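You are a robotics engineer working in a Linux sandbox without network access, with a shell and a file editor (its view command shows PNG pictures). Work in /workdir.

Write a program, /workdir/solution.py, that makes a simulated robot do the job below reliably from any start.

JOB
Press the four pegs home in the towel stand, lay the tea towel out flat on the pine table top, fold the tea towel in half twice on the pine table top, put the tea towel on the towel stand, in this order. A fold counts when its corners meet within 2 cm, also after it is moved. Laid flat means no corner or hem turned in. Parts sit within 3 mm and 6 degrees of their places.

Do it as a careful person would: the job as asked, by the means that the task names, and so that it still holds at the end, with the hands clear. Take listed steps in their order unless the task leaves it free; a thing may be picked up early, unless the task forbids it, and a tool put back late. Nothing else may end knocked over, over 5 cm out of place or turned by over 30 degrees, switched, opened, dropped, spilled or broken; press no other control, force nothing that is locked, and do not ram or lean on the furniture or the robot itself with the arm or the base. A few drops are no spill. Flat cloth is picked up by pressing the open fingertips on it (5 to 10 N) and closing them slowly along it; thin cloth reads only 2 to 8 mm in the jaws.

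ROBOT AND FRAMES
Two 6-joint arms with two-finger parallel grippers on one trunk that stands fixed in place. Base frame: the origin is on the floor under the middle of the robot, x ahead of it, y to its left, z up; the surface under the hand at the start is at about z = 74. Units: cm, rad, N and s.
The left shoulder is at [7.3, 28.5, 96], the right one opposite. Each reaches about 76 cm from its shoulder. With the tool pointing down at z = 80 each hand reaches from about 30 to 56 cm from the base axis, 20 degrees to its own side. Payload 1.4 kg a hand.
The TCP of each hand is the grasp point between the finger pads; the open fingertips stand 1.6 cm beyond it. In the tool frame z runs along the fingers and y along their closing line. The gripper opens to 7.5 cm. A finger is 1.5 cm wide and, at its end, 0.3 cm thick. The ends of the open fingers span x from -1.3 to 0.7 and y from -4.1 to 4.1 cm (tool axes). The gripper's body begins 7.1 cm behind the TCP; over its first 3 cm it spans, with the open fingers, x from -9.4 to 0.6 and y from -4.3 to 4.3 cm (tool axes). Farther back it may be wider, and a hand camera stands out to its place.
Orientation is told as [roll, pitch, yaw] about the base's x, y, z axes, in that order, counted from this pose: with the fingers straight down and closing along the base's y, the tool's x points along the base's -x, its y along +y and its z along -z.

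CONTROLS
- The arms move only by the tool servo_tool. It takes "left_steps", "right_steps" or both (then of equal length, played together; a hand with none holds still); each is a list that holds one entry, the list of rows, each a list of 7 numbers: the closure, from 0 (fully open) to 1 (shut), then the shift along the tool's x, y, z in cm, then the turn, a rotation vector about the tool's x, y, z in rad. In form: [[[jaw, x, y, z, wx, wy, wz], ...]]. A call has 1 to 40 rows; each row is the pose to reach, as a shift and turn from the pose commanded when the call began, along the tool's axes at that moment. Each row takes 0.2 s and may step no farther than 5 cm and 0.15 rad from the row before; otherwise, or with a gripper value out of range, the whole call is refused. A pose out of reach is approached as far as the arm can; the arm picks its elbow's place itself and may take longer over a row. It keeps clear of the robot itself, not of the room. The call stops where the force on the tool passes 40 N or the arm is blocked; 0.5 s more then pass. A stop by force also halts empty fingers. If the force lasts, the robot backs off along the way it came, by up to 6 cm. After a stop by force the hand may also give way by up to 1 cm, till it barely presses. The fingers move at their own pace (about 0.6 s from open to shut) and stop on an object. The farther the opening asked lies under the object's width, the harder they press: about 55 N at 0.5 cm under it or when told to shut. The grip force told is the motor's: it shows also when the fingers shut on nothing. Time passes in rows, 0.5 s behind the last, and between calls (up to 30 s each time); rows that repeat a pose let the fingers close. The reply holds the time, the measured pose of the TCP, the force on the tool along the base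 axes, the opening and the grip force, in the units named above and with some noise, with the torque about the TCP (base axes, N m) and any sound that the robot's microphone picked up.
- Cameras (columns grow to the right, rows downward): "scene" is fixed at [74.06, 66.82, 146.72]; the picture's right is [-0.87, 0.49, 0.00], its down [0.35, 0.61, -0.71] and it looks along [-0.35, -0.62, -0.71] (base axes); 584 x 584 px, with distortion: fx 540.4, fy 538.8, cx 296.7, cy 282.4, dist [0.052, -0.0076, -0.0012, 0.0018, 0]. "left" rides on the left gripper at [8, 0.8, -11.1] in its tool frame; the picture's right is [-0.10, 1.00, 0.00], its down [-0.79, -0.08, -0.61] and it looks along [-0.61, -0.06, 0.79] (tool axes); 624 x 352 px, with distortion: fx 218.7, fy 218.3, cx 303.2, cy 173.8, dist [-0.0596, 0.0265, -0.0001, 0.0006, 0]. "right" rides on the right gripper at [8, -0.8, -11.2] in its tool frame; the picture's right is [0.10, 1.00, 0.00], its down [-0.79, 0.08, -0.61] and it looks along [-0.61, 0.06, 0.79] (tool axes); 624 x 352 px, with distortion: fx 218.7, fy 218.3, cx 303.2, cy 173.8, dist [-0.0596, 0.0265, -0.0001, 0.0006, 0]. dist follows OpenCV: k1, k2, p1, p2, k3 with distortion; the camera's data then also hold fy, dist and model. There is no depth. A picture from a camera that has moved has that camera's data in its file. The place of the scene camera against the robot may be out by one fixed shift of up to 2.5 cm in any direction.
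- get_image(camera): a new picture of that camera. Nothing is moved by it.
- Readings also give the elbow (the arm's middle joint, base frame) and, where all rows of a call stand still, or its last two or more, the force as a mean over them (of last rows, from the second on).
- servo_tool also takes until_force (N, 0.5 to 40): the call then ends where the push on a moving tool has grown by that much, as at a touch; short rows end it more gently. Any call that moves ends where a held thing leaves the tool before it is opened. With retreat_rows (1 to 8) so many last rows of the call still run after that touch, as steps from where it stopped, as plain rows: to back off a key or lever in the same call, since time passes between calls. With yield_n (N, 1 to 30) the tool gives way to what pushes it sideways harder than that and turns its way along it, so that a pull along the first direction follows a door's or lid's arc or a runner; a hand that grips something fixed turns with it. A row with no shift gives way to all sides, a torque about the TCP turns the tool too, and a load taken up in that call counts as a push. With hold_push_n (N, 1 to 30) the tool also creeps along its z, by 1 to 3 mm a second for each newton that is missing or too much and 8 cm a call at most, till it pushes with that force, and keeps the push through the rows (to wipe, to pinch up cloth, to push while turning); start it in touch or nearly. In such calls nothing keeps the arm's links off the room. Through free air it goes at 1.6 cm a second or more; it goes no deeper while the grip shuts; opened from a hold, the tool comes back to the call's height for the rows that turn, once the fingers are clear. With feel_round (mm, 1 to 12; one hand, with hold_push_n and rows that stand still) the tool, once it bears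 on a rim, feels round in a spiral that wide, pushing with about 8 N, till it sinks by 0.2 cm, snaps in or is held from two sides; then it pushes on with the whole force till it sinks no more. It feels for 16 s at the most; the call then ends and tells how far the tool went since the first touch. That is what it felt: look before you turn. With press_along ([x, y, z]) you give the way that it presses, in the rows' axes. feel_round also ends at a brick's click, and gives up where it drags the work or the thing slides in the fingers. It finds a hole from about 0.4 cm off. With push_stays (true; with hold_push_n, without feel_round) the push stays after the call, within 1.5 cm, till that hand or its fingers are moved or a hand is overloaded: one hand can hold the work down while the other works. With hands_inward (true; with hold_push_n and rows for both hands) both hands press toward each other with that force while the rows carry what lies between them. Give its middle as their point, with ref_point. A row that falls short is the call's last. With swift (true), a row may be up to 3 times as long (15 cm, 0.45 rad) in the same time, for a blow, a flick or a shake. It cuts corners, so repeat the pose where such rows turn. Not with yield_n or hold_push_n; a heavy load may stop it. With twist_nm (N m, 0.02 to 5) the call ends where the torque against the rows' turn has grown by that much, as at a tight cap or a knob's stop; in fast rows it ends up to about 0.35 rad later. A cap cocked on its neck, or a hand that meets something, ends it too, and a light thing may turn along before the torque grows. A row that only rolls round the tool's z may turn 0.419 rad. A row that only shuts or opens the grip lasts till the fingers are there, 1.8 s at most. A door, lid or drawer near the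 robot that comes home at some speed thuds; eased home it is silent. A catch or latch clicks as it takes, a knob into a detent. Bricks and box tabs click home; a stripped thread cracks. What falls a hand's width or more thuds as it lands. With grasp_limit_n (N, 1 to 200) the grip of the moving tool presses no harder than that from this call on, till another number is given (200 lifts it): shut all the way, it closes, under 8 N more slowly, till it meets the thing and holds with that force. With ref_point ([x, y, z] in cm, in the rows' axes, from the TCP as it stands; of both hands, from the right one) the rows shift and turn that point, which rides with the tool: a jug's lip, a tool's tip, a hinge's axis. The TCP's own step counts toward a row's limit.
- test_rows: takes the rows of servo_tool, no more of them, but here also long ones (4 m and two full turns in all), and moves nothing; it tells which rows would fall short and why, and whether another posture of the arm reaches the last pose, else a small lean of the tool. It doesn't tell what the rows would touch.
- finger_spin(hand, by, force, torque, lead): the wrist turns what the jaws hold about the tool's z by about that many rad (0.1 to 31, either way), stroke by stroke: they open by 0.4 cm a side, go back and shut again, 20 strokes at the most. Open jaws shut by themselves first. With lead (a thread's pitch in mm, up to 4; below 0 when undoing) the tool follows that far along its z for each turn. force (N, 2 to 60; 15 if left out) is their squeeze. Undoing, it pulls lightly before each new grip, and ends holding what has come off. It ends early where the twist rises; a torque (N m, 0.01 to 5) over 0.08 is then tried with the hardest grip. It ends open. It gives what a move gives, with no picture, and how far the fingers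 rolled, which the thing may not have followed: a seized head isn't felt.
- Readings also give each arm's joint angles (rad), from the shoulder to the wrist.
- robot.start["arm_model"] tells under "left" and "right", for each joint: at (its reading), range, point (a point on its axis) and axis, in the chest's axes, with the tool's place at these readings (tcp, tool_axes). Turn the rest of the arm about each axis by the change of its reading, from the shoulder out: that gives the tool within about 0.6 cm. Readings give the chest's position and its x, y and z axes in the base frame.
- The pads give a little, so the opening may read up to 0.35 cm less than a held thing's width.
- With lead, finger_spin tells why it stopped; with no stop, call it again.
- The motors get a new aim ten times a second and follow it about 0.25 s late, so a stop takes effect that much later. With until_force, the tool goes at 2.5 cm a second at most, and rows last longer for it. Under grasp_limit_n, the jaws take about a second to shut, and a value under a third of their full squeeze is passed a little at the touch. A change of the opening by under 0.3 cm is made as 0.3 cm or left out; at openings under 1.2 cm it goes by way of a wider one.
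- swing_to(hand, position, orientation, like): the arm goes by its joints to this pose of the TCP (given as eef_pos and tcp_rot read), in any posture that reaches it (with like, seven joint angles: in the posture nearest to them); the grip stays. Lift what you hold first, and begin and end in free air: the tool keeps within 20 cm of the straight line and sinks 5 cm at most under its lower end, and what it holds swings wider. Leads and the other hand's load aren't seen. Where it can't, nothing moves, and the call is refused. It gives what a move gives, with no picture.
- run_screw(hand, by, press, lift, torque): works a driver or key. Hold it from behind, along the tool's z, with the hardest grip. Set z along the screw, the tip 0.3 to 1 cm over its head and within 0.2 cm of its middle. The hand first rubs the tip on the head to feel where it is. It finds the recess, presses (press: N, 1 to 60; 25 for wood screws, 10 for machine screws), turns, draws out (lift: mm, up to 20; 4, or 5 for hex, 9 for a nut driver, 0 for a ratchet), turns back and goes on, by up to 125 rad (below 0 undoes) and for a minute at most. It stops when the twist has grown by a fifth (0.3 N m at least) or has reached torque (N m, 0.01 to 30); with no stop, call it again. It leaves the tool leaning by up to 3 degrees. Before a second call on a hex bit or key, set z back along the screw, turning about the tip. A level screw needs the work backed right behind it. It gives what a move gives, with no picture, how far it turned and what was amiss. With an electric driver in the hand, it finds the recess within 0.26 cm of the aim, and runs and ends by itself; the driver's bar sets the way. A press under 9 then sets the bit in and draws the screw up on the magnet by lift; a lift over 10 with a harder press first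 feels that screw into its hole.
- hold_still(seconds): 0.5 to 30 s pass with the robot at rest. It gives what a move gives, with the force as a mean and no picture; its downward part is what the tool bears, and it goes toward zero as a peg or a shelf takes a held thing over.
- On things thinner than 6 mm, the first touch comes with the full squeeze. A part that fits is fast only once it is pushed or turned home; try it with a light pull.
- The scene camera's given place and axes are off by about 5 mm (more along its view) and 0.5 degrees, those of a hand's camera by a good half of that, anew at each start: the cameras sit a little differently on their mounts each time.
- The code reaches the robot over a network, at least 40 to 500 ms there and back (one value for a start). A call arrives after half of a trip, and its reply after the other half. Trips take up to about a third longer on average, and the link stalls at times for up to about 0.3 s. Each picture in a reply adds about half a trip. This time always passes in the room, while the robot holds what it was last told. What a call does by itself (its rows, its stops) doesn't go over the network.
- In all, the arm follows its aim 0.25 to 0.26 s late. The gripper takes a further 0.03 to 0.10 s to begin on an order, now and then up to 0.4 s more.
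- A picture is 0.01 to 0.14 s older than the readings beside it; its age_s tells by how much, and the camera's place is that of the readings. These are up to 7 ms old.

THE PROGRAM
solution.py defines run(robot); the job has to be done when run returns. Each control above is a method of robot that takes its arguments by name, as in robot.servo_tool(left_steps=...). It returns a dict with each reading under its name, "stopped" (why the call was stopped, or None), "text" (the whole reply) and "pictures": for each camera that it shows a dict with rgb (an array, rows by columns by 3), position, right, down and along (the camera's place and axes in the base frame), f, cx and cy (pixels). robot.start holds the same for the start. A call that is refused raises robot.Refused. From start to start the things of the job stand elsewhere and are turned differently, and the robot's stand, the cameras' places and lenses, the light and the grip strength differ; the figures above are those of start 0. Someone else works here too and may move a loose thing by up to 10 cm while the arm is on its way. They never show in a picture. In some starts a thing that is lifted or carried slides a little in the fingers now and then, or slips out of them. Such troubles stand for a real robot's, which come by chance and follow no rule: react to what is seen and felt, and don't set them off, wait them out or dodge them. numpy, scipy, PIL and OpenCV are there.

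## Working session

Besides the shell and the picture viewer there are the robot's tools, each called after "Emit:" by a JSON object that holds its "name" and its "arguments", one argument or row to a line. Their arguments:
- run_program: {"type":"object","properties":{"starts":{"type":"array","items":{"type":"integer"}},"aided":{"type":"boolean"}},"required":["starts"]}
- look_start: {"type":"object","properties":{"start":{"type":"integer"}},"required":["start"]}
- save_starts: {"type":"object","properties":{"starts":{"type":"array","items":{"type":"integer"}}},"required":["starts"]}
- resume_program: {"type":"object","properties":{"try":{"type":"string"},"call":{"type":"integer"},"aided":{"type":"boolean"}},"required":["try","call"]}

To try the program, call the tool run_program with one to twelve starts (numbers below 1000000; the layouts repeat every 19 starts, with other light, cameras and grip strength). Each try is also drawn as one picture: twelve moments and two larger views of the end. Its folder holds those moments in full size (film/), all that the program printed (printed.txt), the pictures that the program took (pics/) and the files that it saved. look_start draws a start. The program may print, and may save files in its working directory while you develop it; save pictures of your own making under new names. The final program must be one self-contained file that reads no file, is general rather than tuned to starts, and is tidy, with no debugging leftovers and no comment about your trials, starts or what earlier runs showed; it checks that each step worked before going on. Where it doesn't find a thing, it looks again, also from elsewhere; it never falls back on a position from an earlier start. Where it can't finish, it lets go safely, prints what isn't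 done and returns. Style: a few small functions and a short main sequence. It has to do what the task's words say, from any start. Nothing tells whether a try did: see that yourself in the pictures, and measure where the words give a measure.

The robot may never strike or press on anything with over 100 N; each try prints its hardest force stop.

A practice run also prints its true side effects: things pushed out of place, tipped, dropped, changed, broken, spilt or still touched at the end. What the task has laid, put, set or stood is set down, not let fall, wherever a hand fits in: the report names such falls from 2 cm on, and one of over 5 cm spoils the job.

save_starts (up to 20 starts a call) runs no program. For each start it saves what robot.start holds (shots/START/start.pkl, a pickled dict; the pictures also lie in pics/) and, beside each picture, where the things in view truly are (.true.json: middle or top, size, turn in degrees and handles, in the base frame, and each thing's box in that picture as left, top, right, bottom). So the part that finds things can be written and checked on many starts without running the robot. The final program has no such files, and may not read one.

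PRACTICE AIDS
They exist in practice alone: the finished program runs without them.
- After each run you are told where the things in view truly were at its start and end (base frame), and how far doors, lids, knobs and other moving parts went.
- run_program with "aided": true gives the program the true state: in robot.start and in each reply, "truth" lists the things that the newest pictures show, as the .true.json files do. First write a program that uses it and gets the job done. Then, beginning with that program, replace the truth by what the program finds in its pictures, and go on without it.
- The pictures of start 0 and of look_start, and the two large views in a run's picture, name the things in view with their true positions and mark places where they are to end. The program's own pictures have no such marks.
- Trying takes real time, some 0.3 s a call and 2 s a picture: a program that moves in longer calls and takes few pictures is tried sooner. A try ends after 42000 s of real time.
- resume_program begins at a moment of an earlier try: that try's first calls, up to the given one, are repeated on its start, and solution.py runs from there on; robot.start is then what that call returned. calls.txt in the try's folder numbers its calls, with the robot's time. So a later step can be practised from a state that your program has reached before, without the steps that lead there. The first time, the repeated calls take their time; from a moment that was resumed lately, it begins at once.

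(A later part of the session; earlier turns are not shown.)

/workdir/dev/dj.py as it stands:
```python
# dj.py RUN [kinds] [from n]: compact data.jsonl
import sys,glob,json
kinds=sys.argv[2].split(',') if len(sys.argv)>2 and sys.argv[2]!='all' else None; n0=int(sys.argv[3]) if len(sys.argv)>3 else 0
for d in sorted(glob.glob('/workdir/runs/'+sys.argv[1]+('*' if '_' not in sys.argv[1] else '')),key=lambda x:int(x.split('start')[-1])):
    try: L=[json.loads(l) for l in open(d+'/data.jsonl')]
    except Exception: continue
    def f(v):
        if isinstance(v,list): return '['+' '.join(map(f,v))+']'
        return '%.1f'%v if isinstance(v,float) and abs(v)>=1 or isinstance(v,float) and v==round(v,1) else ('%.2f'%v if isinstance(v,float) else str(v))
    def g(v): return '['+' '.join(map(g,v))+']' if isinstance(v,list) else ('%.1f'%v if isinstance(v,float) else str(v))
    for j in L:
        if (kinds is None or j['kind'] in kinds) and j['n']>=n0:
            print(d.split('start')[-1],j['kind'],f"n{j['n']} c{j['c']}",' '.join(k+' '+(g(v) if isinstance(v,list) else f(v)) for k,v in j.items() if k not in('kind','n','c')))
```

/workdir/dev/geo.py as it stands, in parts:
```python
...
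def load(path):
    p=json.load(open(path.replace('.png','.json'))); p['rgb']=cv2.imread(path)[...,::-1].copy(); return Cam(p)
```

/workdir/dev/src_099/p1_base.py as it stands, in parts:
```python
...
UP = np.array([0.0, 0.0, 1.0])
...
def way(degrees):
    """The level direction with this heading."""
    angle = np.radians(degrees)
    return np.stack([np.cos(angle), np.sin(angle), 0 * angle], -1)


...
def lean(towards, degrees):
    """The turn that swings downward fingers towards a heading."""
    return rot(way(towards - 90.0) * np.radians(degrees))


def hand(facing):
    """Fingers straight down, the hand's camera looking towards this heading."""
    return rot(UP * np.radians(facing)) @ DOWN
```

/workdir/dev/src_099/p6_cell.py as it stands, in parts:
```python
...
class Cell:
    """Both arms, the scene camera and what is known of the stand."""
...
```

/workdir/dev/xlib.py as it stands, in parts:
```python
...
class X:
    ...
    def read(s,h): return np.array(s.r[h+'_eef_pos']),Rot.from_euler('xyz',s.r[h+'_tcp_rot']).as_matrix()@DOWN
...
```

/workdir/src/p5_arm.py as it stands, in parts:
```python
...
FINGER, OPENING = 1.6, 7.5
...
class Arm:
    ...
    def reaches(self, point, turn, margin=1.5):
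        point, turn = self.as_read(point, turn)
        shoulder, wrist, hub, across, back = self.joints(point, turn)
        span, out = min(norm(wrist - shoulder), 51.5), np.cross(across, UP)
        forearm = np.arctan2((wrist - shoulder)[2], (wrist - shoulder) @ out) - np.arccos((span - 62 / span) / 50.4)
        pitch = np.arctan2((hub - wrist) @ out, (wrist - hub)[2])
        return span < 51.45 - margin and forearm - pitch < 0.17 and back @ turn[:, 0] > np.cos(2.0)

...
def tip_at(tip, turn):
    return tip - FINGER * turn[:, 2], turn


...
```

```bash
cd /workdir; for s in 71 73 74 75 76 77 78 79 80 81; do echo == $s; python3 dev/dj.py 103_start$s slide,face,flat | cut -c1-330 | head -12; done
```

```text
== 71
71 slide n71 c262 asked [[0.2 0.7] [5.1 -4.0]] went [[0.6 0.5 1.4] [6.0 -3.9 0.1] [0.0 0.0 0.0] [0.0 0.0 0.0]] tray [36.6 -31.4]
71 slide n74 c272 asked [[-0.0 -2.4]] went [[-0.5 -1.1 0.7] [0.0 -2.2 -0.1] [0.0 0.0 0.0] [0.0 0.0 0.0]] tray [36.6 -31.4]
71 face n77 c304 side right w 0.0 jaws [[-0.2 -4.2 0.8]] at [[-1.2 -0.8 0.0]] lean 34
== 73
73 slide n72 c268 asked [[0.2 0.7] [5.1 -4.0]] went [[0.1 0.7 0.4] [6.2 -3.9 0.0] [0.0 0.0 0.0] [0.0 0.0 0.0]] tray [36.4 -31.5]
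73 slide n75 c277 asked [[-0.0 -2.3]] went [[0.1 0.0 -0.1] [-0.1 -2.1 0.0] [0.0 0.0 0.0] [0.0 0.0 0.0]] tray [36.4 -31.5]
73 face n78 c302 side right w 0.15 jaws [[-0.2 -0.2 -1.0]] at [[-1.3 -0.1 0.0]] lean 37
73 slide n80 c309 asked [[-3.5 14.6]] went [[-3.6 14.6 -0.3] [-0.8 14.5 1.7] [-1.1 0.2 0.0] [3.4 0.2 0.0]] tray [36.4 -31.5]
73 slide n82 c315 asked [[-11.0 0.0]] went [[-11.8 -1.8 0.0] [-2.0 9.1 1.1] [-2.4 6.2 0.0] [-5.5 15.5 0.0]] tray [36.4 -31.5]
73 face n85 c333 side left w 0.17 jaws [[0.3 0.1 -1.3]] at [[-1.3 0.6 -0.1]] lean 34
73 flat n88 c346 ok True seen [33.1 39.7 33.5 39.0] area 0.95 open 1.0 top 0.8 sides [33.7 40.0 34.0 39.4] z [0.1 0.2 0.1 0.1]
73 slide n91 c360 asked [[3.8 -12.9] [3.1 -9.2]] went [[3.7 -13.4 -1.1] [4.4 -9.1 0.1] [1.5 -0.6 0.0] [-5.8 -3.4 0.0]] tray [36.4 -31.5]
73 slide n94 c372 asked [[-0.0 -2.4]] went [[0.0 0.0 0.0] [0.5 -2.4 0.5] [-0.2 -1.1 0.0] [-0.6 -1.4 0.0]] tray [36.4 -31.5]
73 face n97 c390 side right w 0.14 jaws [[0.4 -0.2 -1.3]] at [[-1.5 0.0 0.2]] lean 37
73 slide n99 c394 asked [[-3.5 14.6]] went [[-3.3 14.7 1.5] [-1.1 14.4 1.7] [-5.0 -2.2 0.0] [3.4 0.6 0.0]] tray [36.4 -31.5]
73 slide n101 c397 asked [[-11.0 0.0]] went [[-11.2 -0.4 -1.5] [-1.9 9.1 1.2] [-5.7 5.4 0.0] [-6.3 5.2 0.0]] tray [36.4 -31.5]
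== 74
74 slide n70 c262 asked [[0.2 0.1] [4.7 -4.1]] went [[0.7 -0.1 -0.3] [5.5 -4.1 0.0] [0.0 0.0 0.0] [0.0 0.0 0.0]] tray [37.1 -31.2]
74 slide n73 c272 asked [[-0.0 -2.5]] went [[0.0 0.0 0.1] [0.1 -2.3 0.0] [0.1 0.0 0.0] [0.0 0.0 0.0]] tray [37.1 -31.2]
74 face n76 c292 side right w 0.16 jaws [[0.1 0.1 -1.8]] at [[-1.9 -0.2 -0.3]] lean 37
74 slide n78 c298 asked [[-3.4 14.6]] went [[-3.6 14.2 1.0] [-2.4 14.7 1.7] [-0.1 -0.1 0.0] [4.7 5.5 0.0]] tray [37.1 -31.2]
74 slide n80 c303 asked [[-11.0 0.0]] went [[-11.4 -0.9 0.0] [-2.0 8.9 0.9] [-2.5 6.1 0.0] [-7.3 11.0 0.0]] tray [37.1 -31.2]
74 slide n83 c314 asked [[-0.5 -0.0]] went [[-0.9 0.0 0.7] [0.0 0.0 0.0] [-0.1 0.0 0.0] [0.0 0.0 0.0]] tray [37.1 -31.2]
74 face n86 c332 side left w 0.16 jaws [[-0.3 -0.1 -1.6]] at [[-1.4 0.6 0.8]] lean 34
74 flat n89 c345 ok True seen [33.0 39.5 34.5 39.2] area 0.96 open 1.0 top 0.9 sides [33.5 40.0 34.0 39.4] z [0.1 0.1 0.1 0.1]
74 slide n92 c359 asked [[4.6 -12.9] [2.9 -9.1]] went [[4.6 -12.8 0.0] [3.4 -8.8 0.0] [1.2 -1.3 0.0] [-5.4 -3.7 0.0]] tray [37.1 -31.2]
74 slide n95 c368 asked [[-0.0 -2.5]] went [[0.0 0.1 0.0] [0.4 -2.2 0.7] [-0.1 -1.2 0.0] [-0.6 -1.5 0.0]] tray [37.1 -31.2]
74 slide n98 c378 asked [[-0.0 -0.6]] went [[0.0 0.0 0.0] [0.3 -0.8 0.8] [0.0 -0.3 0.0] [-0.2 -0.4 0.0]] tray [37.1 -31.2]
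74 face n101 c397 side right w 0.19 jaws [[0.5 0.1 -1.3]] at [[-1.6 0.3 0.1]] lean 37
== 75
75 slide n73 c273 asked [[0.6 0.7] [4.8 -4.0]] went [[1.0 1.1 0.0] [6.1 -4.1 0.0] [0.0 0.0 0.0] [0.0 0.0 0.0]] tray [37.7 -28.7]
75 slide n76 c283 asked [[-0.0 -2.4]] went [[0.0 0.0 0.0] [0.2 -2.1 0.0] [0.0 0.0 0.0] [0.0 0.0 0.0]] tray [37.7 -28.7]
75 face n79 c306 side right w 0.23 jaws [[0.0 -0.3 -1.6]] at [[-1.9 -0.2 -0.1]] lean 37
75 slide n81 c312 asked [[-3.4 14.4]] went [[-3.9 13.8 0.2] [-1.9 14.2 2.0] [-1.2 0.0 0.0] [4.9 4.6 0.0]] tray [37.7 -28.7]
75 slide n83 c319 asked [[-11.0 0.0]] went [[-11.4 -1.4 0.5] [-2.0 8.9 1.1] [-2.6 6.2 0.0] [-7.5 12.1 0.0]] tray [37.7 -28.7]
75 slide n86 c330 asked [[-0.6 -0.0]] went [[-0.8 -0.1 -0.5] [0.0 0.1 0.0] [-0.1 0.1 0.0] [0.0 -0.1 0.0]] tray [37.7 -28.7]
75 face n89 c348 side left w 0.18 jaws [[0.3 0.1 -1.5]] at [[-1.6 0.3 -0.3]] lean 34
75 flat n91 c357 ok False seen [33.7 33.0 33.8 39.4] area 0.91 open 0.95 top 2.1 sides [33.9 33.4 34.0 39.8] z [0.1 0.1 0.1 0.1]
75 slide n94 c371 asked [[4.4 -12.9] [3.6 -8.8]] went [[4.7 -13.2 0.0] [4.1 -8.6 0.0] [3.3 -0.7 0.0] [-4.9 -1.8 0.0]] tray [37.7 -28.7]
75 slide n97 c381 asked [[-0.0 -2.6]] went [[0.0 0.1 0.0] [0.4 -2.6 -0.3] [0.0 -0.8 0.0] [-1.6 -1.4 0.0]] tray [37.7 -28.7]
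75 face n100 c403 side right w 0.25 jaws [[0.4 -0.2 -2.0]] at [[-2.2 0.4 -0.2]] lean 37
75 slide n102 c408 asked [[-3.4 14.4]] went [[-3.8 14.3 0.0] [-1.3 14.2 1.9] [-6.7 -1.5 0.0] [4.3 -0.3 0.0]] tray [37.7 -28.7]
== 76
76 slide n71 c265 asked [[-0.2 0.1] [4.8 -4.1]] went [[-0.6 0.4 0.1] [5.8 -4.0 0.0] [0.0 0.0 0.0] [0.0 0.0 0.0]] tray [36.3 -27.7]
76 slide n74 c275 asked [[-0.0 -2.4]] went [[-0.1 -0.3 0.4] [0.0 -2.3 -0.2] [0.1 -0.1 0.0] [0.0 0.0 0.0]] tray [36.3 -27.7]
76 face n77 c295 side right w 7.5 jaws [[-0.6 -1.0 3.5]] at [[-1.3 -0.6 -0.3]] lean 12
== 77
77 slide n71 c265 asked [[0.6 0.6] [5.5 -4.0]] went [[1.0 0.7 0.0] [6.5 -3.8 0.0] [0.0 0.0 0.0] [0.0 0.0 0.0]] tray [37.1 -31.6]
77 slide n74 c275 asked [[-0.0 -2.6]] went [[-0.1 -0.4 0.4] [0.4 -2.6 -0.1] [0.0 0.0 0.0] [0.0 0.0 0.0]] tray [37.1 -31.6]
77 face n77 c307 side right w 0.0 jaws [[-2.2 -1.5 1.8]] at [[-0.8 -1.3 0.0]] lean 25
== 78
78 slide n73 c277 asked [[0.8 0.8] [5.0 -4.0]] went [[1.5 1.2 0.1] [6.1 -4.0 0.3] [0.0 0.0 0.0] [0.0 0.0 0.0]] tray [36.7 -27.4]
78 slide n76 c287 asked [[-0.0 -1.9]] went [[0.0 0.0 0.0] [-0.1 -1.8 0.0] [0.0 0.0 0.0] [0.0 0.0 0.0]] tray [36.7 -27.4]
78 face n79 c307 side right w 7.5 jaws [[1.6 -1.0 5.3]] at [[-1.2 -0.7 0.0]] lean 13
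== 79
79 slide n71 c264 asked [[0.2 0.7] [5.0 -4.2]] went [[0.2 1.0 0.0] [5.8 -4.1 0.1] [0.0 0.0 0.0] [0.0 0.0 0.0]] tray [36.0 -31.2]
79 slide n74 c274 asked [[-0.0 -2.4]] went [[-0.1 -0.4 0.2] [-0.2 -2.0 -0.2] [0.1 0.0 0.0] [0.0 0.0 0.0]] tray [36.0 -31.2]
79 face n77 c306 side right w 0.16 jaws [[0.9 -0.2 -0.9]] at [[-1.5 -0.5 -0.1]] lean 34
79 slide n79 c312 asked [[-3.3 14.6]] went [[-3.4 14.6 -0.1] [-3.2 14.3 1.9] [-1.3 -0.2 0.0] [3.8 1.1 0.0]] tray [36.0 -31.2]
79 slide n81 c319 asked [[-11.0 0.0]] went [[-11.6 -1.1 0.0] [-2.1 9.2 0.9] [-2.0 6.8 0.0] [-6.6 15.3 0.0]] tray [36.0 -31.2]
79 face n84 c336 side left w 0.2 jaws [[0.4 0.1 -1.4]] at [[-1.1 0.9 0.2]] lean 37
79 flat n87 c349 ok True seen [33.4 39.3 33.7 39.1] area 0.96 open 1.0 top 0.9 sides [33.6 39.9 34.1 39.5] z [0.1 0.3 0.1 0.1]
79 slide n90 c363 asked [[4.0 -13.7] [3.0 -9.9]] went [[3.9 -14.0 0.0] [3.7 -9.7 0.0] [1.4 -2.0 0.0] [-5.4 -4.5 0.0]] tray [36.0 -31.2]
79 slide n93 c372 asked [[-0.0 -2.4]] went [[0.0 0.1 0.0] [0.3 -2.2 0.0] [-0.1 -1.0 0.0] [-1.0 -1.4 0.0]] tray [36.0 -31.2]
79 slide n96 c382 asked [[-0.0 -0.6]] went [[0.0 0.0 0.0] [0.3 -0.8 0.0] [0.1 0.0 0.0] [-0.3 -0.3 0.0]] tray [36.0 -31.2]
79 face n99 c410 side right w 0.12 jaws [[1.0 -0.1 -0.5]] at [[-1.5 0.1 0.3]] lean 37
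79 slide n101 c415 asked [[-3.3 14.6]] went [[-3.2 14.5 0.0] [-1.9 14.5 1.9] [-4.7 -2.0 0.0] [3.0 0.9 0.0]] tray [36.0 -31.2]
== 80
80 slide n73 c269 asked [[0.8 0.4] [4.9 -4.0]] went [[1.5 0.6 -0.1] [5.4 -4.0 0.1] [0.0 0.0 0.0] [0.0 0.0 0.0]] tray [37.0 -28.7]
80 slide n76 c278 asked [[-0.0 -2.3]] went [[-0.1 -0.2 0.2] [0.3 -2.3 -0.3] [0.1 0.0 0.0] [0.0 0.0 0.0]] tray [37.0 -28.7]
80 face n79 c298 side right w 7.5 jaws [[-0.4 -1.4 3.7]] at [[-1.5 -0.6 -0.1]] lean 12
== 81
81 slide n73 c271 asked [[1.0 0.8] [5.3 -4.1]] went [[1.6 1.1 0.0] [5.7 -4.0 0.4] [0.0 0.0 0.0] [0.0 0.0 0.0]] tray [37.9 -31.3]
81 slide n76 c281 asked [[-0.0 -1.9]] went [[-0.4 0.0 -0.4] [-0.1 -1.7 -0.2] [0.0 0.0 0.0] [0.0 0.0 0.0]] tray [37.9 -31.3]
81 face n79 c302 side right w 0.14 jaws [[-0.4 -0.2 -0.6]] at [[-1.2 -0.7 0.0]] lean 37
81 slide n81 c308 asked [[-3.4 14.4]] went [[-3.3 14.4 0.0] [-2.5 14.0 1.8] [-0.9 0.0 0.0] [4.5 2.8 0.0]] tray [37.9 -31.3]
81 slide n83 c315 asked [[-11.0 0.0]] went [[-10.7 -0.2 0.3] [-2.0 9.2 1.2] [-2.4 5.7 0.0] [-6.1 13.4 0.0]] tray [37.9 -31.3]
81 slide n86 c326 asked [[-2.2 -0.0]] went [[-2.3 0.2 -0.6] [0.0 0.0 0.0] [-0.5 1.6 0.0] [-1.9 1.6 0.0]] tray [37.9 -31.3]
81 face n89 c346 side left w 0.2 jaws [[0.2 0.0 -2.2]] at [[-2.1 0.4 0.3]] lean 28
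81 flat n92 c359 ok False seen [33.7 40.0 33.5 37.9] area 0.94 open 1.0 top 1.5 sides [33.5 40.0 34.1 38.1] z [0.4 0.1 0.1 0.1]
81 slide n95 c372 asked [[5.2 -12.8] [1.8 -9.3]] went [[5.6 -12.6 0.3] [2.5 -9.0 0.0] [0.2 -2.9 0.0] [-4.9 -5.3 0.0]] tray [37.9 -31.3]
81 slide n98 c381 asked [[-0.0 -2.7]] went [[0.1 0.1 0.1] [0.2 -2.2 -0.1] [-0.2 -1.4 0.0] [-0.4 -1.5 0.0]] tray [37.9 -31.3]
81 slide n101 c391 asked [[-0.0 -0.8]] went [[-0.1 0.0 -0.2] [0.2 -0.9 -0.4] [0.0 -0.3 0.0] [-0.2 -0.4 0.0]] tray [37.9 -31.3]
81 face n104 c419 side right w 0.16 jaws [[-0.2 -0.0 -1.6]] at [[-1.4 -0.3 0.0]] lean 37
```

```bash
cd /workdir; cat build.sh dev/mk.py dev/g1.py dev/ed.py; sed -n '1,/^    return cell/p' dev/clib.py; cat > dev/off.py <<'E'
# offline harness: exec the src with a fake robot
import pickle,glob,numpy as np
src=''.join(open(f).read() for f in sorted(glob.glob('/workdir/src/p*.py')))
exec(src)
np.set_printoptions(precision=2, suppress=True, linewidth=200)
class Fake:
    def __init__(s,n=0): s.start=pickle.load(open(f'/workdir/shots/{n}/start.pkl','rb'))
cell=Cell(Fake()); left,right=cell.left,cell.right
def margin(arm,point,turn):
    for m in np.arange(12,-0.1,-0.25):
        if arm.reaches(point,turn,m): return m
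    return -1
E
cat > /tmp/t.py <<'E'
exec(open('/workdir/dev/off.py').read())
for inward in (60,50,45):
  for x in range(45,56):
    lip=np.array([x,-45,74.]); out=[]
    for tilt in (37,31):
        turn=lean(inward,tilt)@hand(inward-90); across=np.cos(np.radians(tilt))*way(inward)+np.sin(np.radians(tilt))*UP
        lf=lambda o,u:lip-o*way(inward)+u*UP+OPENING/2*across
        start=1.8+1.2-2.4*np.tan(np.radians(tilt))
        out.append([margin(right,*tip_at(lf(*p),turn)) for p in ((4.5,3),(4.5,0),(start+1.6,-2.4),(start,-2.4),(0.3,0.3))])
    print(inward,x,out)
E
python3 /tmp/t.py
```

```text
#!/bin/bash
cd /workdir; cat src/p*.py dev/debug.py "$@" > solution.py; python3 -m py_compile solution.py; date
# mk.py RUN_start "experiment file": build a resume experiment with that try's calibration
import sys,re,subprocess
log=open(f'/workdir/runs/{sys.argv[1]}/log.txt').read(); m=re.findall(r'calibration (\[.*?\]) (\[\[.*?\]\]) (\[.*?\])',log)[-1]
lib=open('/workdir/dev/clib.py').read(); lib=lib[lib.index('def resumed'):lib.index('    return cell')+16]
body=open(sys.argv[2]).read() if sys.argv[2].endswith('.py') else 'def experiment(robot):\n    cell = resumed(robot)\n    '+sys.argv[2]+'\n'
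open('/workdir/dev/var.py','w').write(f'\n\nCAL = {{0: ({", ".join(m)})}}\n'+lib.replace('start=None','start=0')+'\n'+'\n'.join(sys.argv[3:])+'\n'+body)
subprocess.run(['/workdir/build.sh','dev/spy.py','dev/var.py'])
def experiment(robot):
    cell = resumed(robot)
    find_room(cell)
    corner, course = fold_once(cell, cell.spot, lift_towel(cell, lay_flat(cell)))
def sub(p,*pairs):
    s=open(p).read()
    for a,b in pairs:
        assert s.count(a)==1,(p,a,s.count(a)); s=s.replace(a,b)
    open(p,'w').write(s)
def swap(p,first,next_,new):
    s=open(p).read(); a=s.index(first); b=s.index(next_,a+1) if next_ else len(s); open(p,'w').write(s[:a]+new+s[b:])


# ---- cloth experiments
CAL = {0: ([47.95, 27.23, -3.31], [[0.04, -0.32, 0.12], [-1.0, -2.45, 2.97], [0.42, -0.54, -2.44]], [0.77, 0.48, -0.97]),
       10: ([51.86, 29.41, 15.08], [[0.03, 0.24, -0.2], [0.26, 3.63, 0.51], [1.71, 1.23, -2.2]], [-0.34, 0.19, -0.4]),
       11: ([51.69, 37.25, -10.38], [[0.09, -0.06, -0.09], [-1.71, -2.7, -1.34], [-0.53, 5.72, -1.86]], [1.24, -1.28, -0.17]),
       12: ([51.42, 35.05, 18.93], [[-0.22, -0.02, 0.34], [0.33, -3.1, 0.7], [0.34, 2.33, -1.18]], [-0.01, -0.02, -0.34]),
       2: ([50.01, 41.83, 8.02], [[0.16, -0.0, -0.01], [-2.04, -1.5, 0.56], [2.08, -1.09, -5.65]], [0.74, -0.22, -0.2]),
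       8: ([50.16, 30.68, 17.93], [[0.08, 0.16, 0.46], [-1.02, 2.84, 1.76], [1.26, -1.53, -2.0]], [-0.6, 0.74, -0.46]),
       9: ([50.64, 35.45, -5.15], [[-0.12, 0.17, -0.27], [0.53, 2.58, -1.02], [0.99, 2.95, -0.11]], [-0.13, -0.29, -0.1])}
def resumed(robot, start=None):
    robot.start = dict(robot.start, **{'chest position': [0, 0, 96.0], 'arm_model': {h: {'point': [[6.0, y, -4.09]]} for h, y in (('left', 30.), ('right', -30.))}})
    cell = Cell(robot); pic = robot.get_image(camera='scene')['pictures']['scene']; eye = np.array(pic['position'])
    if start is None:
        c = truth('towel stand')[0]['centre']; start = min(CAL, key=lambda s: norm(np.array(CAL[s][0][:2]) - c[:2]))
    stand, tw, shift = CAL[start]; tw = np.radians(tw)
    cell.stand, cell.scene_error = np.array(stand), (motion(eye, tw[0]), np.array(shift)); cell.left.twist, cell.right.twist = tw[1:]
    for arm in (cell.left, cell.right):
        arm.jaw = float(arm.width() < 0.8) or 1 - arm.width() / 7.5
        arm.command = arm.reading()
    return cell
60 45 [[np.float64(6.25), np.float64(6.5), np.float64(7.0), np.float64(7.25), np.float64(7.25)], [np.float64(6.75), np.float64(7.0), np.float64(7.25), np.float64(7.5), np.float64(7.5)]]
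60 46 [[np.float64(5.5), np.float64(5.75), np.float64(6.25), np.float64(6.5), np.float64(6.5)], [np.float64(6.0), np.float64(6.25), np.float64(6.5), np.float64(6.75), np.float64(6.75)]]
60 47 [[np.float64(4.75), np.float64(5.0), np.float64(5.5), np.float64(5.75), np.float64(5.75)], [np.float64(5.25), np.float64(5.5), np.float64(5.75), np.float64(6.0), np.float64(6.0)]]
60 48 [[np.float64(4.0), np.float64(4.25), np.float64(4.75), np.float64(5.0), np.float64(5.0)], [np.float64(4.25), np.float64(4.75), np.float64(5.0), np.float64(5.0), np.float64(5.0)]]
60 49 [[np.float64(3.25), np.float64(3.5), np.float64(4.0), np.float64(4.0), np.float64(4.25)], [np.float64(3.5), np.float64(3.75), np.float64(4.0), np.float64(4.25), np.float64(4.25)]]
60 50 [[np.float64(2.5), np.float64(2.75), np.float64(3.0), np.float64(3.25), np.float64(3.25)], [np.float64(2.75), np.float64(3.0), np.float64(3.25), np.float64(3.5), np.float64(3.5)]]
60 51 [[np.float64(1.75), np.float64(2.0), np.float64(2.25), np.float64(2.5), np.float64(2.5)], [np.float64(2.0), np.float64(2.25), np.float64(2.5), np.float64(2.5), np.float64(2.5)]]
60 52 [[np.float64(1.0), np.float64(1.25), np.float64(1.5), np.float64(1.75), np.float64(1.75)], [np.float64(1.25), np.float64(1.5), np.float64(1.75), np.float64(1.75), np.float64(1.75)]]
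60 53 [[np.float64(0.25), np.float64(0.5), np.float64(0.75), np.float64(0.75), np.float64(0.75)], [np.float64(0.25), np.float64(0.75), np.float64(0.75), np.float64(1.0), np.float64(0.75)]]
60 54 [[-1, -1, np.float64(0.0), np.float64(0.0), np.float64(0.0)], [-1, -1, np.float64(0.0), np.float64(0.0), np.float64(0.0)]]
60 55 [[-1, -1, -1, -1, -1], [-1, -1, -1, -1, -1]]
50 45 [[np.float64(9.25), np.float64(9.5), np.float64(9.75), np.float64(9.75), np.float64(9.75)], [np.float64(9.25), np.float64(9.5), np.float64(9.75), np.float64(9.5), np.float64(9.5)]]
50 46 [[np.float64(8.5), np.float64(8.75), np.float64(9.0), np.float64(9.0), np.float64(9.0)], [np.float64(8.5), np.float64(8.75), np.float64(8.75), np.float64(8.75), np.float64(8.5)]]
50 47 [[np.float64(7.75), np.float64(8.0), np.float64(8.25), np.float64(8.25), np.float64(8.25)], [np.float64(7.75), np.float64(8.0), np.float64(8.0), np.float64(8.0), np.float64(7.75)]]
50 48 [[np.float64(7.0), np.float64(7.25), np.float64(7.5), np.float64(7.5), np.float64(7.25)], [np.float64(7.0), np.float64(7.25), np.float64(7.25), np.float64(7.25), np.float64(7.0)]]
50 49 [[np.float64(6.25), np.float64(6.5), np.float64(6.75), np.float64(6.75), np.float64(6.5)], [np.float64(6.25), np.float64(6.5), np.float64(6.5), np.float64(6.25), np.float64(6.25)]]
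50 50 [[np.float64(5.5), np.float64(5.75), np.float64(6.0), np.float64(5.75), np.float64(5.75)], [np.float64(5.25), np.float64(5.75), np.float64(5.75), np.float64(5.5), np.float64(5.25)]]
50 51 [[np.float64(4.75), np.float64(5.0), np.float64(5.0), np.float64(5.0), np.float64(5.0)], [np.float64(4.5), np.float64(4.75), np.float64(4.75), np.float64(4.75), np.float64(4.5)]]
50 52 [[np.float64(4.0), np.float64(4.25), np.float64(4.25), np.float64(4.25), np.float64(4.0)], [np.float64(3.75), np.float64(4.0), np.float64(4.0), np.float64(3.75), np.float64(3.5)]]
50 53 [[np.float64(3.25), np.float64(3.5), np.float64(3.5), np.float64(3.5), np.float64(3.25)], [np.float64(3.0), np.float64(3.25), np.float64(3.25), np.float64(3.0), np.float64(2.75)]]
50 54 [[np.float64(2.5), np.float64(2.75), np.float64(2.75), np.float64(2.5), np.float64(2.5)], [np.float64(2.25), np.float64(2.5), np.float64(2.5), np.float64(2.25), np.float64(2.0)]]
50 55 [[np.float64(1.75), np.float64(2.0), np.float64(2.0), np.float64(1.75), np.float64(1.5)], [np.float64(1.25), np.float64(1.5), np.float64(1.5), np.float64(1.25), np.float64(1.0)]]
45 45 [[np.float64(10.75), np.float64(11.0), np.float64(11.0), np.float64(11.0), np.float64(11.0)], [np.float64(10.5), np.float64(10.75), np.float64(10.75), np.float64(10.75), np.float64(10.5)]]
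45 46 [[np.float64(10.0), np.float64(10.25), np.float64(10.25), np.float64(10.25), np.float64(10.0)], [np.float64(9.75), np.float64(10.0), np.float64(10.0), np.float64(10.0), np.float64(9.5)]]
45 47 [[np.float64(9.25), np.float64(9.5), np.float64(9.5), np.float64(9.5), np.float64(9.25)], [np.float64(9.0), np.float64(9.25), np.float64(9.25), np.float64(9.0), np.float64(8.75)]]
45 48 [[np.float64(8.75), np.float64(9.0), np.float64(8.75), np.float64(8.75), np.float64(8.5)], [np.float64(8.25), np.float64(8.5), np.float64(8.5), np.float64(8.25), np.float64(8.0)]]
45 49 [[np.float64(8.0), np.float64(8.25), np.float64(8.0), np.float64(8.0), np.float64(7.75)], [np.float64(7.5), np.float64(7.75), np.float64(7.75), np.float64(7.5), np.float64(7.0)]]
45 50 [[np.float64(7.25), np.float64(7.5), np.float64(7.25), np.float64(7.25), np.float64(7.0)], [np.float64(6.75), np.float64(7.0), np.float64(7.0), np.float64(6.75), np.float64(6.25)]]
45 51 [[np.float64(6.5), np.float64(6.75), np.float64(6.5), np.float64(6.25), np.float64(6.25)], [np.float64(6.0), np.float64(6.25), np.float64(6.0), np.float64(5.75), np.float64(5.5)]]
45 52 [[np.float64(5.75), np.float64(6.0), np.float64(5.75), np.float64(5.5), np.float64(5.25)], [np.float64(5.0), np.float64(5.5), np.float64(5.25), np.float64(5.0), np.float64(4.5)]]
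45 53 [[np.float64(5.0), np.float64(5.0), np.float64(5.0), np.float64(4.75), np.float64(4.5)], [np.float64(4.25), np.float64(4.5), np.float64(4.5), np.float64(4.0), np.float64(3.75)]]
45 54 [[np.float64(4.0), np.float64(4.25), np.float64(4.25), np.float64(4.0), np.float64(3.75)], [np.float64(3.5), np.float64(3.75), np.float64(3.5), np.float64(3.25), np.float64(2.75)]]
45 55 [[np.float64(3.25), np.float64(3.5), np.float64(3.25), np.float64(3.0), np.float64(2.75)], [np.float64(2.75), np.float64(3.0), np.float64(2.75), np.float64(2.5), np.float64(2.0)]]
```

```bash
cd /workdir; for s in 101_start68 102_start68 103_start73 103_start74 103_start79; do echo == $s; python3 dev/dj.py $s release,flop,fold1,iron1,fold2,iron2,end | cut -c1-300; grep "close look" runs/$s/log.txt; done
```

```text
== 101_start68
68 release n53 c250 side right which BC jaws [[-0.0 0.1 -1.6] [0.7 -2.9 0.1]] at [[-0.8 0.0 3.0] [-2.2 -1.4 0.1]] h 1.6 miss [-0.0 0.1 -0.2] t 79 lean 33
68 release n54 c252 side left which AD jaws [[0.8 0.1 -2.1] [-0.7 -3.7 0.1]] at [[-1.0 0.8 3.6] [-3.1 -0.7 -0.2]] h 1.8 miss [0.2 -0.1 -0.0] t 24 lean 32
68 flop n56 c261 opened [[-0.8 -0.8 -0.3] [0.2 -0.5 -1.0] [0.0 0.0 0.0] [0.2 -0.6 -0.6]] backed [[-0.7 -1.8 -3.4] [0.2 -0.7 -1.7] [0.0 0.0 0.0] [-0.1 -0.1 0.1]]
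68 fold1 n57 c262 AD [0.2 0.4 0.6] BC [0.1 0.8 0.2] D [27.4 -10.5 -0.7] course 69.9
68 iron1 n58 c273 AD [0.2 0.4 0.6] BC [0.1 0.8 0.2] top 2.3
 722.5 c246 p52 close look True -0.55 -0.03
== 102_start68
68 release n55 c228 side right which BC jaws [[0.1 0.1 -1.6] [0.6 -2.3 0.8]] at [[-0.9 0.1 3.2] [-1.2 -1.2 0.1]] h 1.9 miss [0.1 -0.1 0.1] t 73 lean 35
68 release n56 c230 side left which AD jaws [[0.3 0.0 -1.2] [-0.1 -2.4 0.6]] at [[-0.6 0.3 2.9] [-1.7 -0.0 0.1]] h 1.9 miss [0.1 -0.1 0.1] t 24 lean 31
68 flop n58 c239 opened [[-0.5 -1.4 -0.3] [0.4 -0.2 -1.4] [0.0 0.0 0.0] [0.1 0.0 0.0]] backed [[-0.7 -0.5 -2.6] [0.3 -0.7 -1.2] [0.0 0.0 0.0] [0.0 0.0 0.0]]
68 fold1 n59 c240 AD [-1.2 -0.0 -0.1] BC [-0.4 0.4 0.5] D [29.2 -8.0 0.1] course 69.9
68 iron1 n60 c251 AD [-1.2 0.3 0.0] BC [-0.4 0.4 0.5] top 1.4
68 release n74 c311 side right which ABCD jaws [[0.8 -0.2 -2.4] [0.7 2.7 0.5] [-0.7 2.9 0.2] [-0.3 -0.1 -1.2]] at [[-1.1 -0.9 4.0] [-2.2 -0.3 0.1] [-2.3 1.1 0.3] [-0.5 0.3 3.0]] h 1.9 miss [0.2 0.3 0.1] t 7 lean 29
68 release n75 c313 side left which  jaws [] at [] h 1.8 miss [-0.1 -0.1 0.0] t -56 lean 26
68 flop n77 c322 opened [[-1.3 -0.3 -1.4] [-0.2 -0.2 0.0] [-0.2 -0.2 0.0] [-1.5 0.4 -1.2]] backed [[-0.8 0.3 -2.5] [-0.1 0.2 0.0] [0.0 0.2 0.0] [-0.6 0.1 -1.4]]
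68 fold2 n78 c323 miss [[-0.2 -1.2 -0.1] [0.3 -0.6 -0.1] [-0.3 0.6 0.1] [-0.3 0.5 0.2]] worst 1.9 S [30.8 -3.7 0.2] course -18.9 rim [[45.5 -9.9] [52.2 9.0] [37.6 14.8] [30.2 -4.8]]
68 iron2 n81 c335 at [[-1.3 -1.3 -0.2] [-0.4 -1.3 -0.2] [0.0 0.0 0.0] [-0.1 -0.2 0.1]] w0 1.9 w1 1.8 top 2.6
68 release n89 c366 side left which ABCD jaws [[-0.6 -0.2 -3.2] [-0.4 -0.1 -1.4] [1.1 -0.1 -1.6] [0.9 0.0 -1.9]] at [[-2.2 -0.6 5.6] [-1.0 -0.4 4.3] [-1.1 1.1 4.5] [-1.2 0.9 4.8]] h 3.3 miss [15.2 39.4 1.8] t 3 lean 40
68 flop n91 c373 opened [[0.0 0.4 -0.4] [-0.2 0.3 -0.1] [-0.1 0.2 -0.2] [0.1 0.3 -0.2]] backed [[-1.0 0.0 -3.4] [-1.3 0.2 -2.4] [-0.9 0.1 -2.3] [-1.0 0.1 -2.4]]
68 iron2 n94 c385 at [[-1.0 -1.6 -0.2] [-0.3 -1.2 -0.2] [0.0 0.0 0.0] [0.0 0.0 0.2]] w0 2.0 w1 2.0 top 4.2
68 end n95 c387 miss [[-0.4 -1.1 -0.1] [0.2 -0.5 -0.1] [0.1 0.8 0.1] [0.1 0.8 0.2]] worst 2.0 centre [1.3 0.7 0.7] open 0.26
 691.5 c224 p54 close look True -0.54 0.15
 826.1 c304 p73 close look True -0.33 0.69
== 103_start73
73 release n113 c447 side right which BC jaws [[0.3 0.1 -1.3] [2.5 -3.0 -0.9]] at [[-1.0 0.3 2.6] [-3.5 -1.1 0.1]] h 1.7 miss [-0.1 0.1 -0.1] t 65 lean 39
73 release n114 c449 side left which AD jaws [[0.1 0.3 -1.1] [0.1 -2.3 0.7]] at [[-0.3 0.1 3.0] [-1.6 0.1 0.1]] h 1.9 miss [-0.0 -0.1 0.1] t 24 lean 31
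73 flop n116 c458 opened [[-0.4 -1.6 -0.3] [0.5 -0.3 0.4] [0.0 0.0 0.0] [0.1 0.0 0.0]] backed [[-0.9 -0.6 -2.6] [-0.2 -2.6 -2.8] [0.0 0.0 0.0] [0.0 0.0 0.0]]
73 fold1 n117 c459 AD [-1.7 -0.4 0.0] BC [0.0 -0.1 0.1] D [29.3 -6.9 0.1] course 69.4
73 iron1 n118 c470 AD [-1.9 -0.5 0.0] BC [0.0 -0.1 0.1] top 1.4
73 release n134 c533 side right which ABCD jaws [[0.2 0.2 -2.5] [0.9 2.9 0.0] [0.4 2.6 -0.0] [-1.8 0.2 -2.0]] at [[-1.6 -0.2 3.7] [-2.4 -0.8 0.1] [-2.2 -0.3 0.3] [-1.2 1.8 3.3]] h 1.8 miss [0.2 0.1 -0.1] t 2 lean 35
73 release n135 c535 side left which  jaws [] at [] h 1.6 miss [0.0 0.1 -0.2] t -58 lean 25
73 flop n137 c544 opened [[-0.9 0.7 -0.7] [0.0 0.1 0.1] [-0.1 0.1 0.0] [-1.6 1.0 -2.6]] backed [[-0.8 -0.1 -2.7] [0.0 0.0 -0.1] [0.0 0.0 0.0] [0.0 0.0 -0.2]]
73 fold2 n138 c545 miss [[-1.2 0.4 0.1] [0.1 -0.2 -0.1] [-0.1 0.2 0.1] [-1.8 2.8 0.3]] worst 3.6 S [30.4 -5.8 0.2] course -23.1 rim [[43.5 -12.4] [52.3 5.5] [38.1 12.4] [29.4 -5.0]]
73 iron2 n141 c557 at [[-0.7 1.0 0.0] [-0.3 -0.4 -0.2] [0.0 0.0 0.0] [0.8 2.9 0.3]] w0 3.6 w1 3.5 top 2.9
73 release n149 c589 side left which ABCD jaws [[-0.3 -0.1 -3.4] [-1.6 -0.1 -2.2] [-1.4 0.0 -2.2] [1.7 -0.1 -2.0]] at [[-2.3 -0.3 5.8] [-1.5 -1.6 4.9] [-1.4 -1.4 5.0] [-1.4 1.7 4.8]] h 3.3 miss [17.4 38.4 1.8] t 9 lean 41
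73 flop n151 c596 opened [[-0.2 -0.1 -0.6] [-0.6 -0.1 -0.5] [-0.6 -0.1 -0.6] [-0.4 -0.1 -0.8]] backed [[-1.0 -0.1 -3.2] [-1.3 -0.1 -2.6] [-1.0 -0.1 -2.4] [-0.6 -0.1 -1.7]]
73 iron2 n154 c608 at [[-0.5 1.0 0.0] [-0.4 -0.3 -0.2] [0.0 0.0 0.0] [0.6 2.8 0.3]] w0 3.4 w1 3.4 top 4.1
73 end n155 c610 miss [[-0.4 0.1 -0.0] [-0.3 -1.2 -0.2] [0.0 -0.9 -0.0] [0.7 2.0 0.3]] worst 3.4 centre [0.9 -0.2 0.6] open 0.27
 733.5 c443 p112 close look True -0.97 -0.24
 892.9 c528 p133 close look True 0.12 0.21
== 103_start74
74 release n117 c456 side right which BC jaws [[0.5 0.1 -1.3] [1.4 -2.6 0.4]] at [[-1.1 0.4 2.9] [-1.9 -1.2 0.1]] h 2.0 miss [0.1 -0.1 0.2] t 69 lean 37
74 release n118 c458 side left which AD jaws [[0.4 0.1 -1.1] [-0.9 -2.8 0.3]] at [[-0.5 0.4 2.8] [-2.3 -0.9 0.1]] h 1.8 miss [0.0 -0.1 0.0] t 25 lean 31
74 flop n120 c467 opened [[-0.4 -1.2 -0.4] [0.5 -0.3 -1.2] [0.0 0.0 0.0] [0.0 0.1 0.0]] backed [[-0.8 -0.6 -2.1] [0.2 -0.6 -1.2] [0.0 0.0 0.0] [0.0 0.0 0.0]]
74 fold1 n121 c468 AD [-0.0 0.1 0.2] BC [0.3 0.6 0.4] D [29.1 -8.7 0.1] course 70.2
74 iron1 n122 c479 AD [-0.2 0.1 0.2] BC [0.3 0.6 0.4] top 1.6
74 release n136 c538 side right which ABCD jaws [[1.1 -0.0 -2.2] [1.6 3.2 -0.0] [1.1 3.6 -0.4] [0.8 0.1 -1.5]] at [[-1.3 -1.1 3.7] [-2.8 -1.3 0.1] [-3.2 -0.8 0.2] [-0.9 -0.8 3.1]] h 1.9 miss [0.1 0.2 0.1] t 4 lean 33
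74 release n137 c540 side left which  jaws [] at [] h 1.7 miss [-0.0 -0.0 -0.1] t -48 lean 24
74 flop n139 c550 opened [[-1.2 0.3 -1.5] [0.1 0.0 0.0] [0.1 0.1 0.0] [-1.3 0.9 -1.4]] backed [[-0.4 -0.2 -1.6] [0.0 0.0 0.0] [0.0 0.0 0.0] [-0.5 -0.1 -1.2]]
74 fold2 n140 c551 miss [[0.0 0.1 0.5] [0.3 -0.2 -0.1] [-0.3 0.2 0.1] [-0.1 1.2 0.3]] worst 1.6 S [29.9 -7.6 0.1] course -13.2 rim [[44.5 -12.3] [50.0 6.9] [34.5 11.7] [29.6 -7.3]]
74 iron2 n143 c563 at [[0.1 -0.2 0.4] [0.1 -0.8 -0.1] [0.0 0.0 0.0] [0.8 0.6 0.3]] w0 1.6 w1 1.6 top 2.8
74 release n151 c597 side left which ABCD jaws [[-0.1 0.3 -4.1] [-0.9 -0.1 -2.1] [-0.5 -0.2 -3.5] [0.3 0.2 -3.5]] at [[-2.5 -0.1 6.8] [-1.4 -0.9 5.0] [-2.4 -0.5 6.0] [-2.1 0.3 6.2]] h 3.5 miss [20.5 33.3 2.1] t 15 lean 41
74 flop n153 c604 opened [[0.0 0.3 -0.4] [-0.8 -0.1 -0.7] [-0.3 0.1 -0.1] [-0.3 0.4 -0.6]] backed [[-1.8 -0.8 -3.6] [-2.0 -1.1 -1.9] [-1.8 -0.7 -3.8] [-1.5 -0.6 -3.3]]
74 iron2 n156 c616 at [[0.2 0.1 0.6] [-0.1 -0.9 0.2] [0.0 0.0 0.0] [0.7 0.9 0.3]] w0 2.0 w1 2.0 top 5.1
74 end n157 c618 miss [[0.0 0.1 0.3] [-0.3 -1.0 -0.1] [-0.2 -0.0 -0.3] [0.5 0.9 0.0]] worst 2.0 centre [-0.6 1.5 0.8] open 0.26
 594.8 c451 p116 close look True -0.2 0.23
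 711.8 c532 p135 close look True -0.05 0.27
== 103_start79
79 release n115 c470 side right which BC jaws [[1.2 0.2 -0.3] [1.4 -1.9 0.2]] at [[-0.9 0.8 1.4] [-1.6 -0.8 0.1]] h 1.7 miss [-0.1 0.1 -0.1] t 65 lean 39
79 release n116 c472 side left which AD jaws [[0.5 0.2 -1.2] [-0.3 -2.9 0.3]] at [[-0.4 0.5 3.0] [-2.4 -0.3 0.1]] h 1.9 miss [0.1 -0.1 0.1] t 23 lean 31
79 flop n118 c481 opened [[-0.6 -0.7 -0.4] [0.6 -0.4 -0.7] [0.0 0.0 0.0] [0.0 0.1 0.0]] backed [[-0.9 -0.8 -2.4] [0.0 0.0 0.0] [0.0 0.0 0.0] [0.0 0.0 0.0]]
79 fold1 n119 c482 AD [-0.1 -0.0 0.1] BC [0.6 0.9 0.6] D [29.6 -7.2 0.1] course 69.2
79 iron1 n120 c493 AD [-0.3 0.1 0.1] BC [0.8 0.8 0.4] top 1.6
79 release n134 c549 side right which ABCD jaws [[0.3 0.1 -2.2] [-0.3 2.3 0.4] [0.2 3.3 -0.5] [0.2 0.2 -1.6]] at [[-1.3 -0.3 3.5] [-1.7 0.4 0.1] [-3.0 -0.2 0.2] [-1.0 -0.2 2.9]] h 1.7 miss [0.1 0.1 -0.1] t 1 lean 34
79 release n135 c551 side left which  jaws [] at [] h 1.7 miss [0.1 -0.0 -0.1] t -56 lean 26
79 flop n137 c560 opened [[-0.5 -0.1 -1.0] [0.0 0.0 0.0] [0.0 0.0 0.0] [-0.7 0.1 -0.7]] backed [[-0.6 -0.1 -1.9] [-0.1 0.2 0.0] [0.0 0.1 0.0] [-0.7 0.2 -1.8]]
79 fold2 n138 c561 miss [[0.3 -0.7 0.5] [0.4 0.5 -0.1] [-0.4 -0.5 0.1] [0.1 -0.1 0.2]] worst 1.4 S [29.7 -4.5 0.1] course -20.4 rim [[44.2 -11.7] [50.3 8.4] [35.8 13.2] [29.1 -4.9]]
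79 iron2 n141 c573 at [[0.3 -0.6 0.4] [1.4 0.1 -0.1] [0.0 0.0 0.0] [0.6 -0.2 0.2]] w0 1.4 w1 1.4 top 4.4
79 release n149 c606 side left which ABCD jaws [[-0.6 0.2 -2.9] [0.2 -0.1 -0.9] [-0.0 -0.1 -2.7] [-0.1 0.1 -2.6]] at [[-1.8 -0.6 5.9] [-0.7 0.2 4.2] [-1.8 -0.0 5.6] [-1.7 -0.1 5.6]] h 3.6 miss [26.7 25.7 2.0] t 24 lean 41
79 flop n151 c613 opened [[-0.7 0.0 -1.6] [-1.1 0.0 -1.0] [-1.2 0.3 -1.2] [-0.9 0.2 -1.4]] backed [[-0.5 -0.1 -2.0] [-0.5 0.1 -1.4] [-0.8 -0.1 -2.5] [-0.6 -0.1 -2.1]]
79 iron2 n154 c625 at [[0.7 -1.1 0.4] [1.6 0.1 -0.1] [0.0 0.0 0.0] [0.7 -0.3 0.2]] w0 1.5 w1 1.6 top 5.3
79 end n155 c627 miss [[-0.0 -0.8 0.3] [0.8 0.4 -0.2] [-0.8 0.3 -0.1] [-0.0 0.0 0.1]] worst 1.6 centre [0.7 0.8 0.9] open 0.26
 658.3 c465 p114 close look True -0.0 -0.04
 789.2 c545 p133 close look True -0.28 -0.02
```

```bash
cd /workdir; for s in 101_start68 102_start68 103_start73 103_start74 103_start79; do echo == $s; python3 dev/dj.py $s corner,face,reach,fold1 | cut -c1-200 | awk '/fold1/{print; exit} {print}' | tail -11; done
```

```text
== 101_start68
68 corner n41 c194 which A inward -35 found [41.4 -0.6] true [[-0.8 0.5 1.5]]
68 corner n43 c206 which A inward -35 found [29.4 -1.4] true [[0.1 0.2 2.7]]
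68 corner n45 c216 which A inward -21 found [27.6 -0.9] true [[0.2 0.3 3.2]]
68 face n47 c229 side left w 0.2 jaws [[1.1 -0.1 -2.3]] at [[-1.4 0.8 3.2]] lean 37
68 reach n47 c229 r [-0.4 0.1]
68 corner n48 c235 which D inward 25 found [27.4 -7.5] true [[-0.2 -0.2 -1.7]]
68 corner n49 c237 which C inward 115 found [56.7 -21.2] true [[-0.6 0.4 0.1]]
68 corner n50 c241 which D inward 25 found [28.1 -8.5] true [[0.1 0.2 -0.6]]
68 corner n51 c243 which C inward 115 found [58.9 -19.8] true [[-0.6 0.3 0.1]]
68 corner n52 c246 which BC inward 115 found [58.8 -20.3] true [[2.4 -0.4 3.4] [-0.3 -0.2 0.1]]
68 fold1 n57 c262 AD [0.2 0.4 0.6] BC [0.1 0.8 0.2] D [27.4 -10.5 -0.7] course 69.9
== 102_start68
68 reach n39 c172 r [-0.4 0.0]
68 corner n44 c184 which A inward -35 found [30.2 -1.0] true [[-0.2 0.4 0.3]]
68 corner n47 c194 which A inward -29 found [27.5 -1.4] true [[0.0 0.4 0.6]]
68 face n49 c207 side left w 0.2 jaws [[0.5 -0.1 -1.5]] at [[-1.6 0.7 0.6]] lean 37
68 reach n49 c207 r [-0.3 0.1]
68 corner n50 c213 which D inward 25 found [28.1 -9.7] true [[0.5 0.5 0.1]]
68 corner n51 c215 which C inward 115 found [59.2 -22.4] true [[-0.5 0.3 0.1]]
68 corner n52 c219 which D inward 25 found [29.0 -8.3] true [[0.3 0.3 0.1]]
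68 corner n53 c221 which C inward 115 found [60.5 -19.9] true [[-0.5 0.3 0.1]]
68 corner n54 c224 which BC inward 115 found [60.2 -20.3] true [[1.9 -0.5 3.5] [-0.3 -0.2 0.1]]
68 fold1 n59 c240 AD [-1.2 -0.0 -0.1] BC [-0.4 0.4 0.5] D [29.2 -8.0 0.1] course 69.9
== 103_start73
73 reach n97 c390 r [-0.3 -0.0]
73 corner n102 c401 which A inward -35 found [29.3 -1.8] true [[0.1 0.4 0.1]]
73 corner n105 c412 which A inward -28 found [27.7 -1.5] true [[0.2 0.3 0.1]]
73 face n107 c426 side left w 0.18 jaws [[0.4 0.2 -1.3]] at [[-1.4 0.6 0.1]] lean 34
73 reach n107 c426 r [-0.4 -0.1]
73 corner n108 c432 which D inward 25 found [29.8 -10.0] true [[0.2 0.4 0.1]]
73 corner n109 c434 which C inward 115 found [61.4 -21.8] true [[0.2 -0.1 0.1]]
73 corner n110 c438 which D inward 25 found [29.1 -7.7] true [[0.3 0.3 0.1]]
73 corner n111 c440 which C inward 115 found [60.8 -19.6] true [[0.2 -0.1 0.1]]
73 corner n112 c443 which BC inward 114 found [60.7 -20.6] true [[3.2 -0.7 3.3] [0.3 0.0 0.1]]
73 fold1 n117 c459 AD [-1.7 -0.4 0.0] BC [0.0 -0.1 0.1] D [29.3 -6.9 0.1] course 69.4
== 103_start74
74 reach n101 c397 r [-0.2 -0.0]
74 corner n106 c410 which A inward -35 found [29.8 -1.5] true [[-0.2 0.2 0.1]]
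74 corner n109 c420 which A inward -28 found [28.0 -1.5] true [[-0.1 0.3 0.1]]
74 face n111 c434 side left w 0.19 jaws [[0.4 -0.2 -1.3]] at [[-1.5 0.6 0.1]] lean 34
74 reach n111 c434 r [-0.3 -0.1]
74 corner n112 c440 which D inward 25 found [28.8 -11.3] true [[0.2 0.6 0.1]]
74 corner n113 c442 which C inward 115 found [60.7 -23.0] true [[-0.2 0.7 0.1]]
74 corner n114 c446 which D inward 25 found [29.2 -8.3] true [[0.2 0.5 0.1]]
74 corner n115 c448 which C inward 115 found [61.3 -19.9] true [[-0.2 0.7 0.1]]
74 corner n116 c451 which BC inward 115 found [61.0 -20.0] true [[2.2 -0.0 3.1] [-0.3 0.4 0.1]]
74 fold1 n121 c468 AD [-0.0 0.1 0.2] BC [0.3 0.6 0.4] D [29.1 -8.7 0.1] course 70.2
== 103_start79
79 reach n99 c410 r [-0.3 -0.5]
79 corner n104 c423 which A inward -35 found [29.7 -2.3] true [[-0.0 0.6 0.1]]
79 corner n107 c434 which A inward -26 found [27.9 -2.4] true [[0.1 0.6 0.0]]
79 face n109 c448 side left w 0.18 jaws [[0.7 0.0 -1.3]] at [[-1.4 0.9 0.0]] lean 37
79 reach n109 c448 r [-0.4 -0.1]
79 corner n110 c454 which D inward 25 found [28.5 -10.2] true [[0.2 0.4 0.1]]
79 corner n111 c456 which C inward 115 found [60.1 -22.7] true [[0.1 0.3 0.1]]
79 corner n112 c460 which D inward 25 found [29.8 -7.5] true [[0.1 0.3 0.1]]
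79 corner n113 c462 which C inward 115 found [61.5 -19.6] true [[0.1 0.3 0.1]]
79 corner n114 c465 which BC inward 114 found [61.5 -19.6] true [[2.9 -0.3 2.3] [0.1 0.4 0.1]]
79 fold1 n119 c482 AD [-0.1 -0.0 0.1] BC [0.6 0.9 0.6] D [29.6 -7.2 0.1] course 69.2
```

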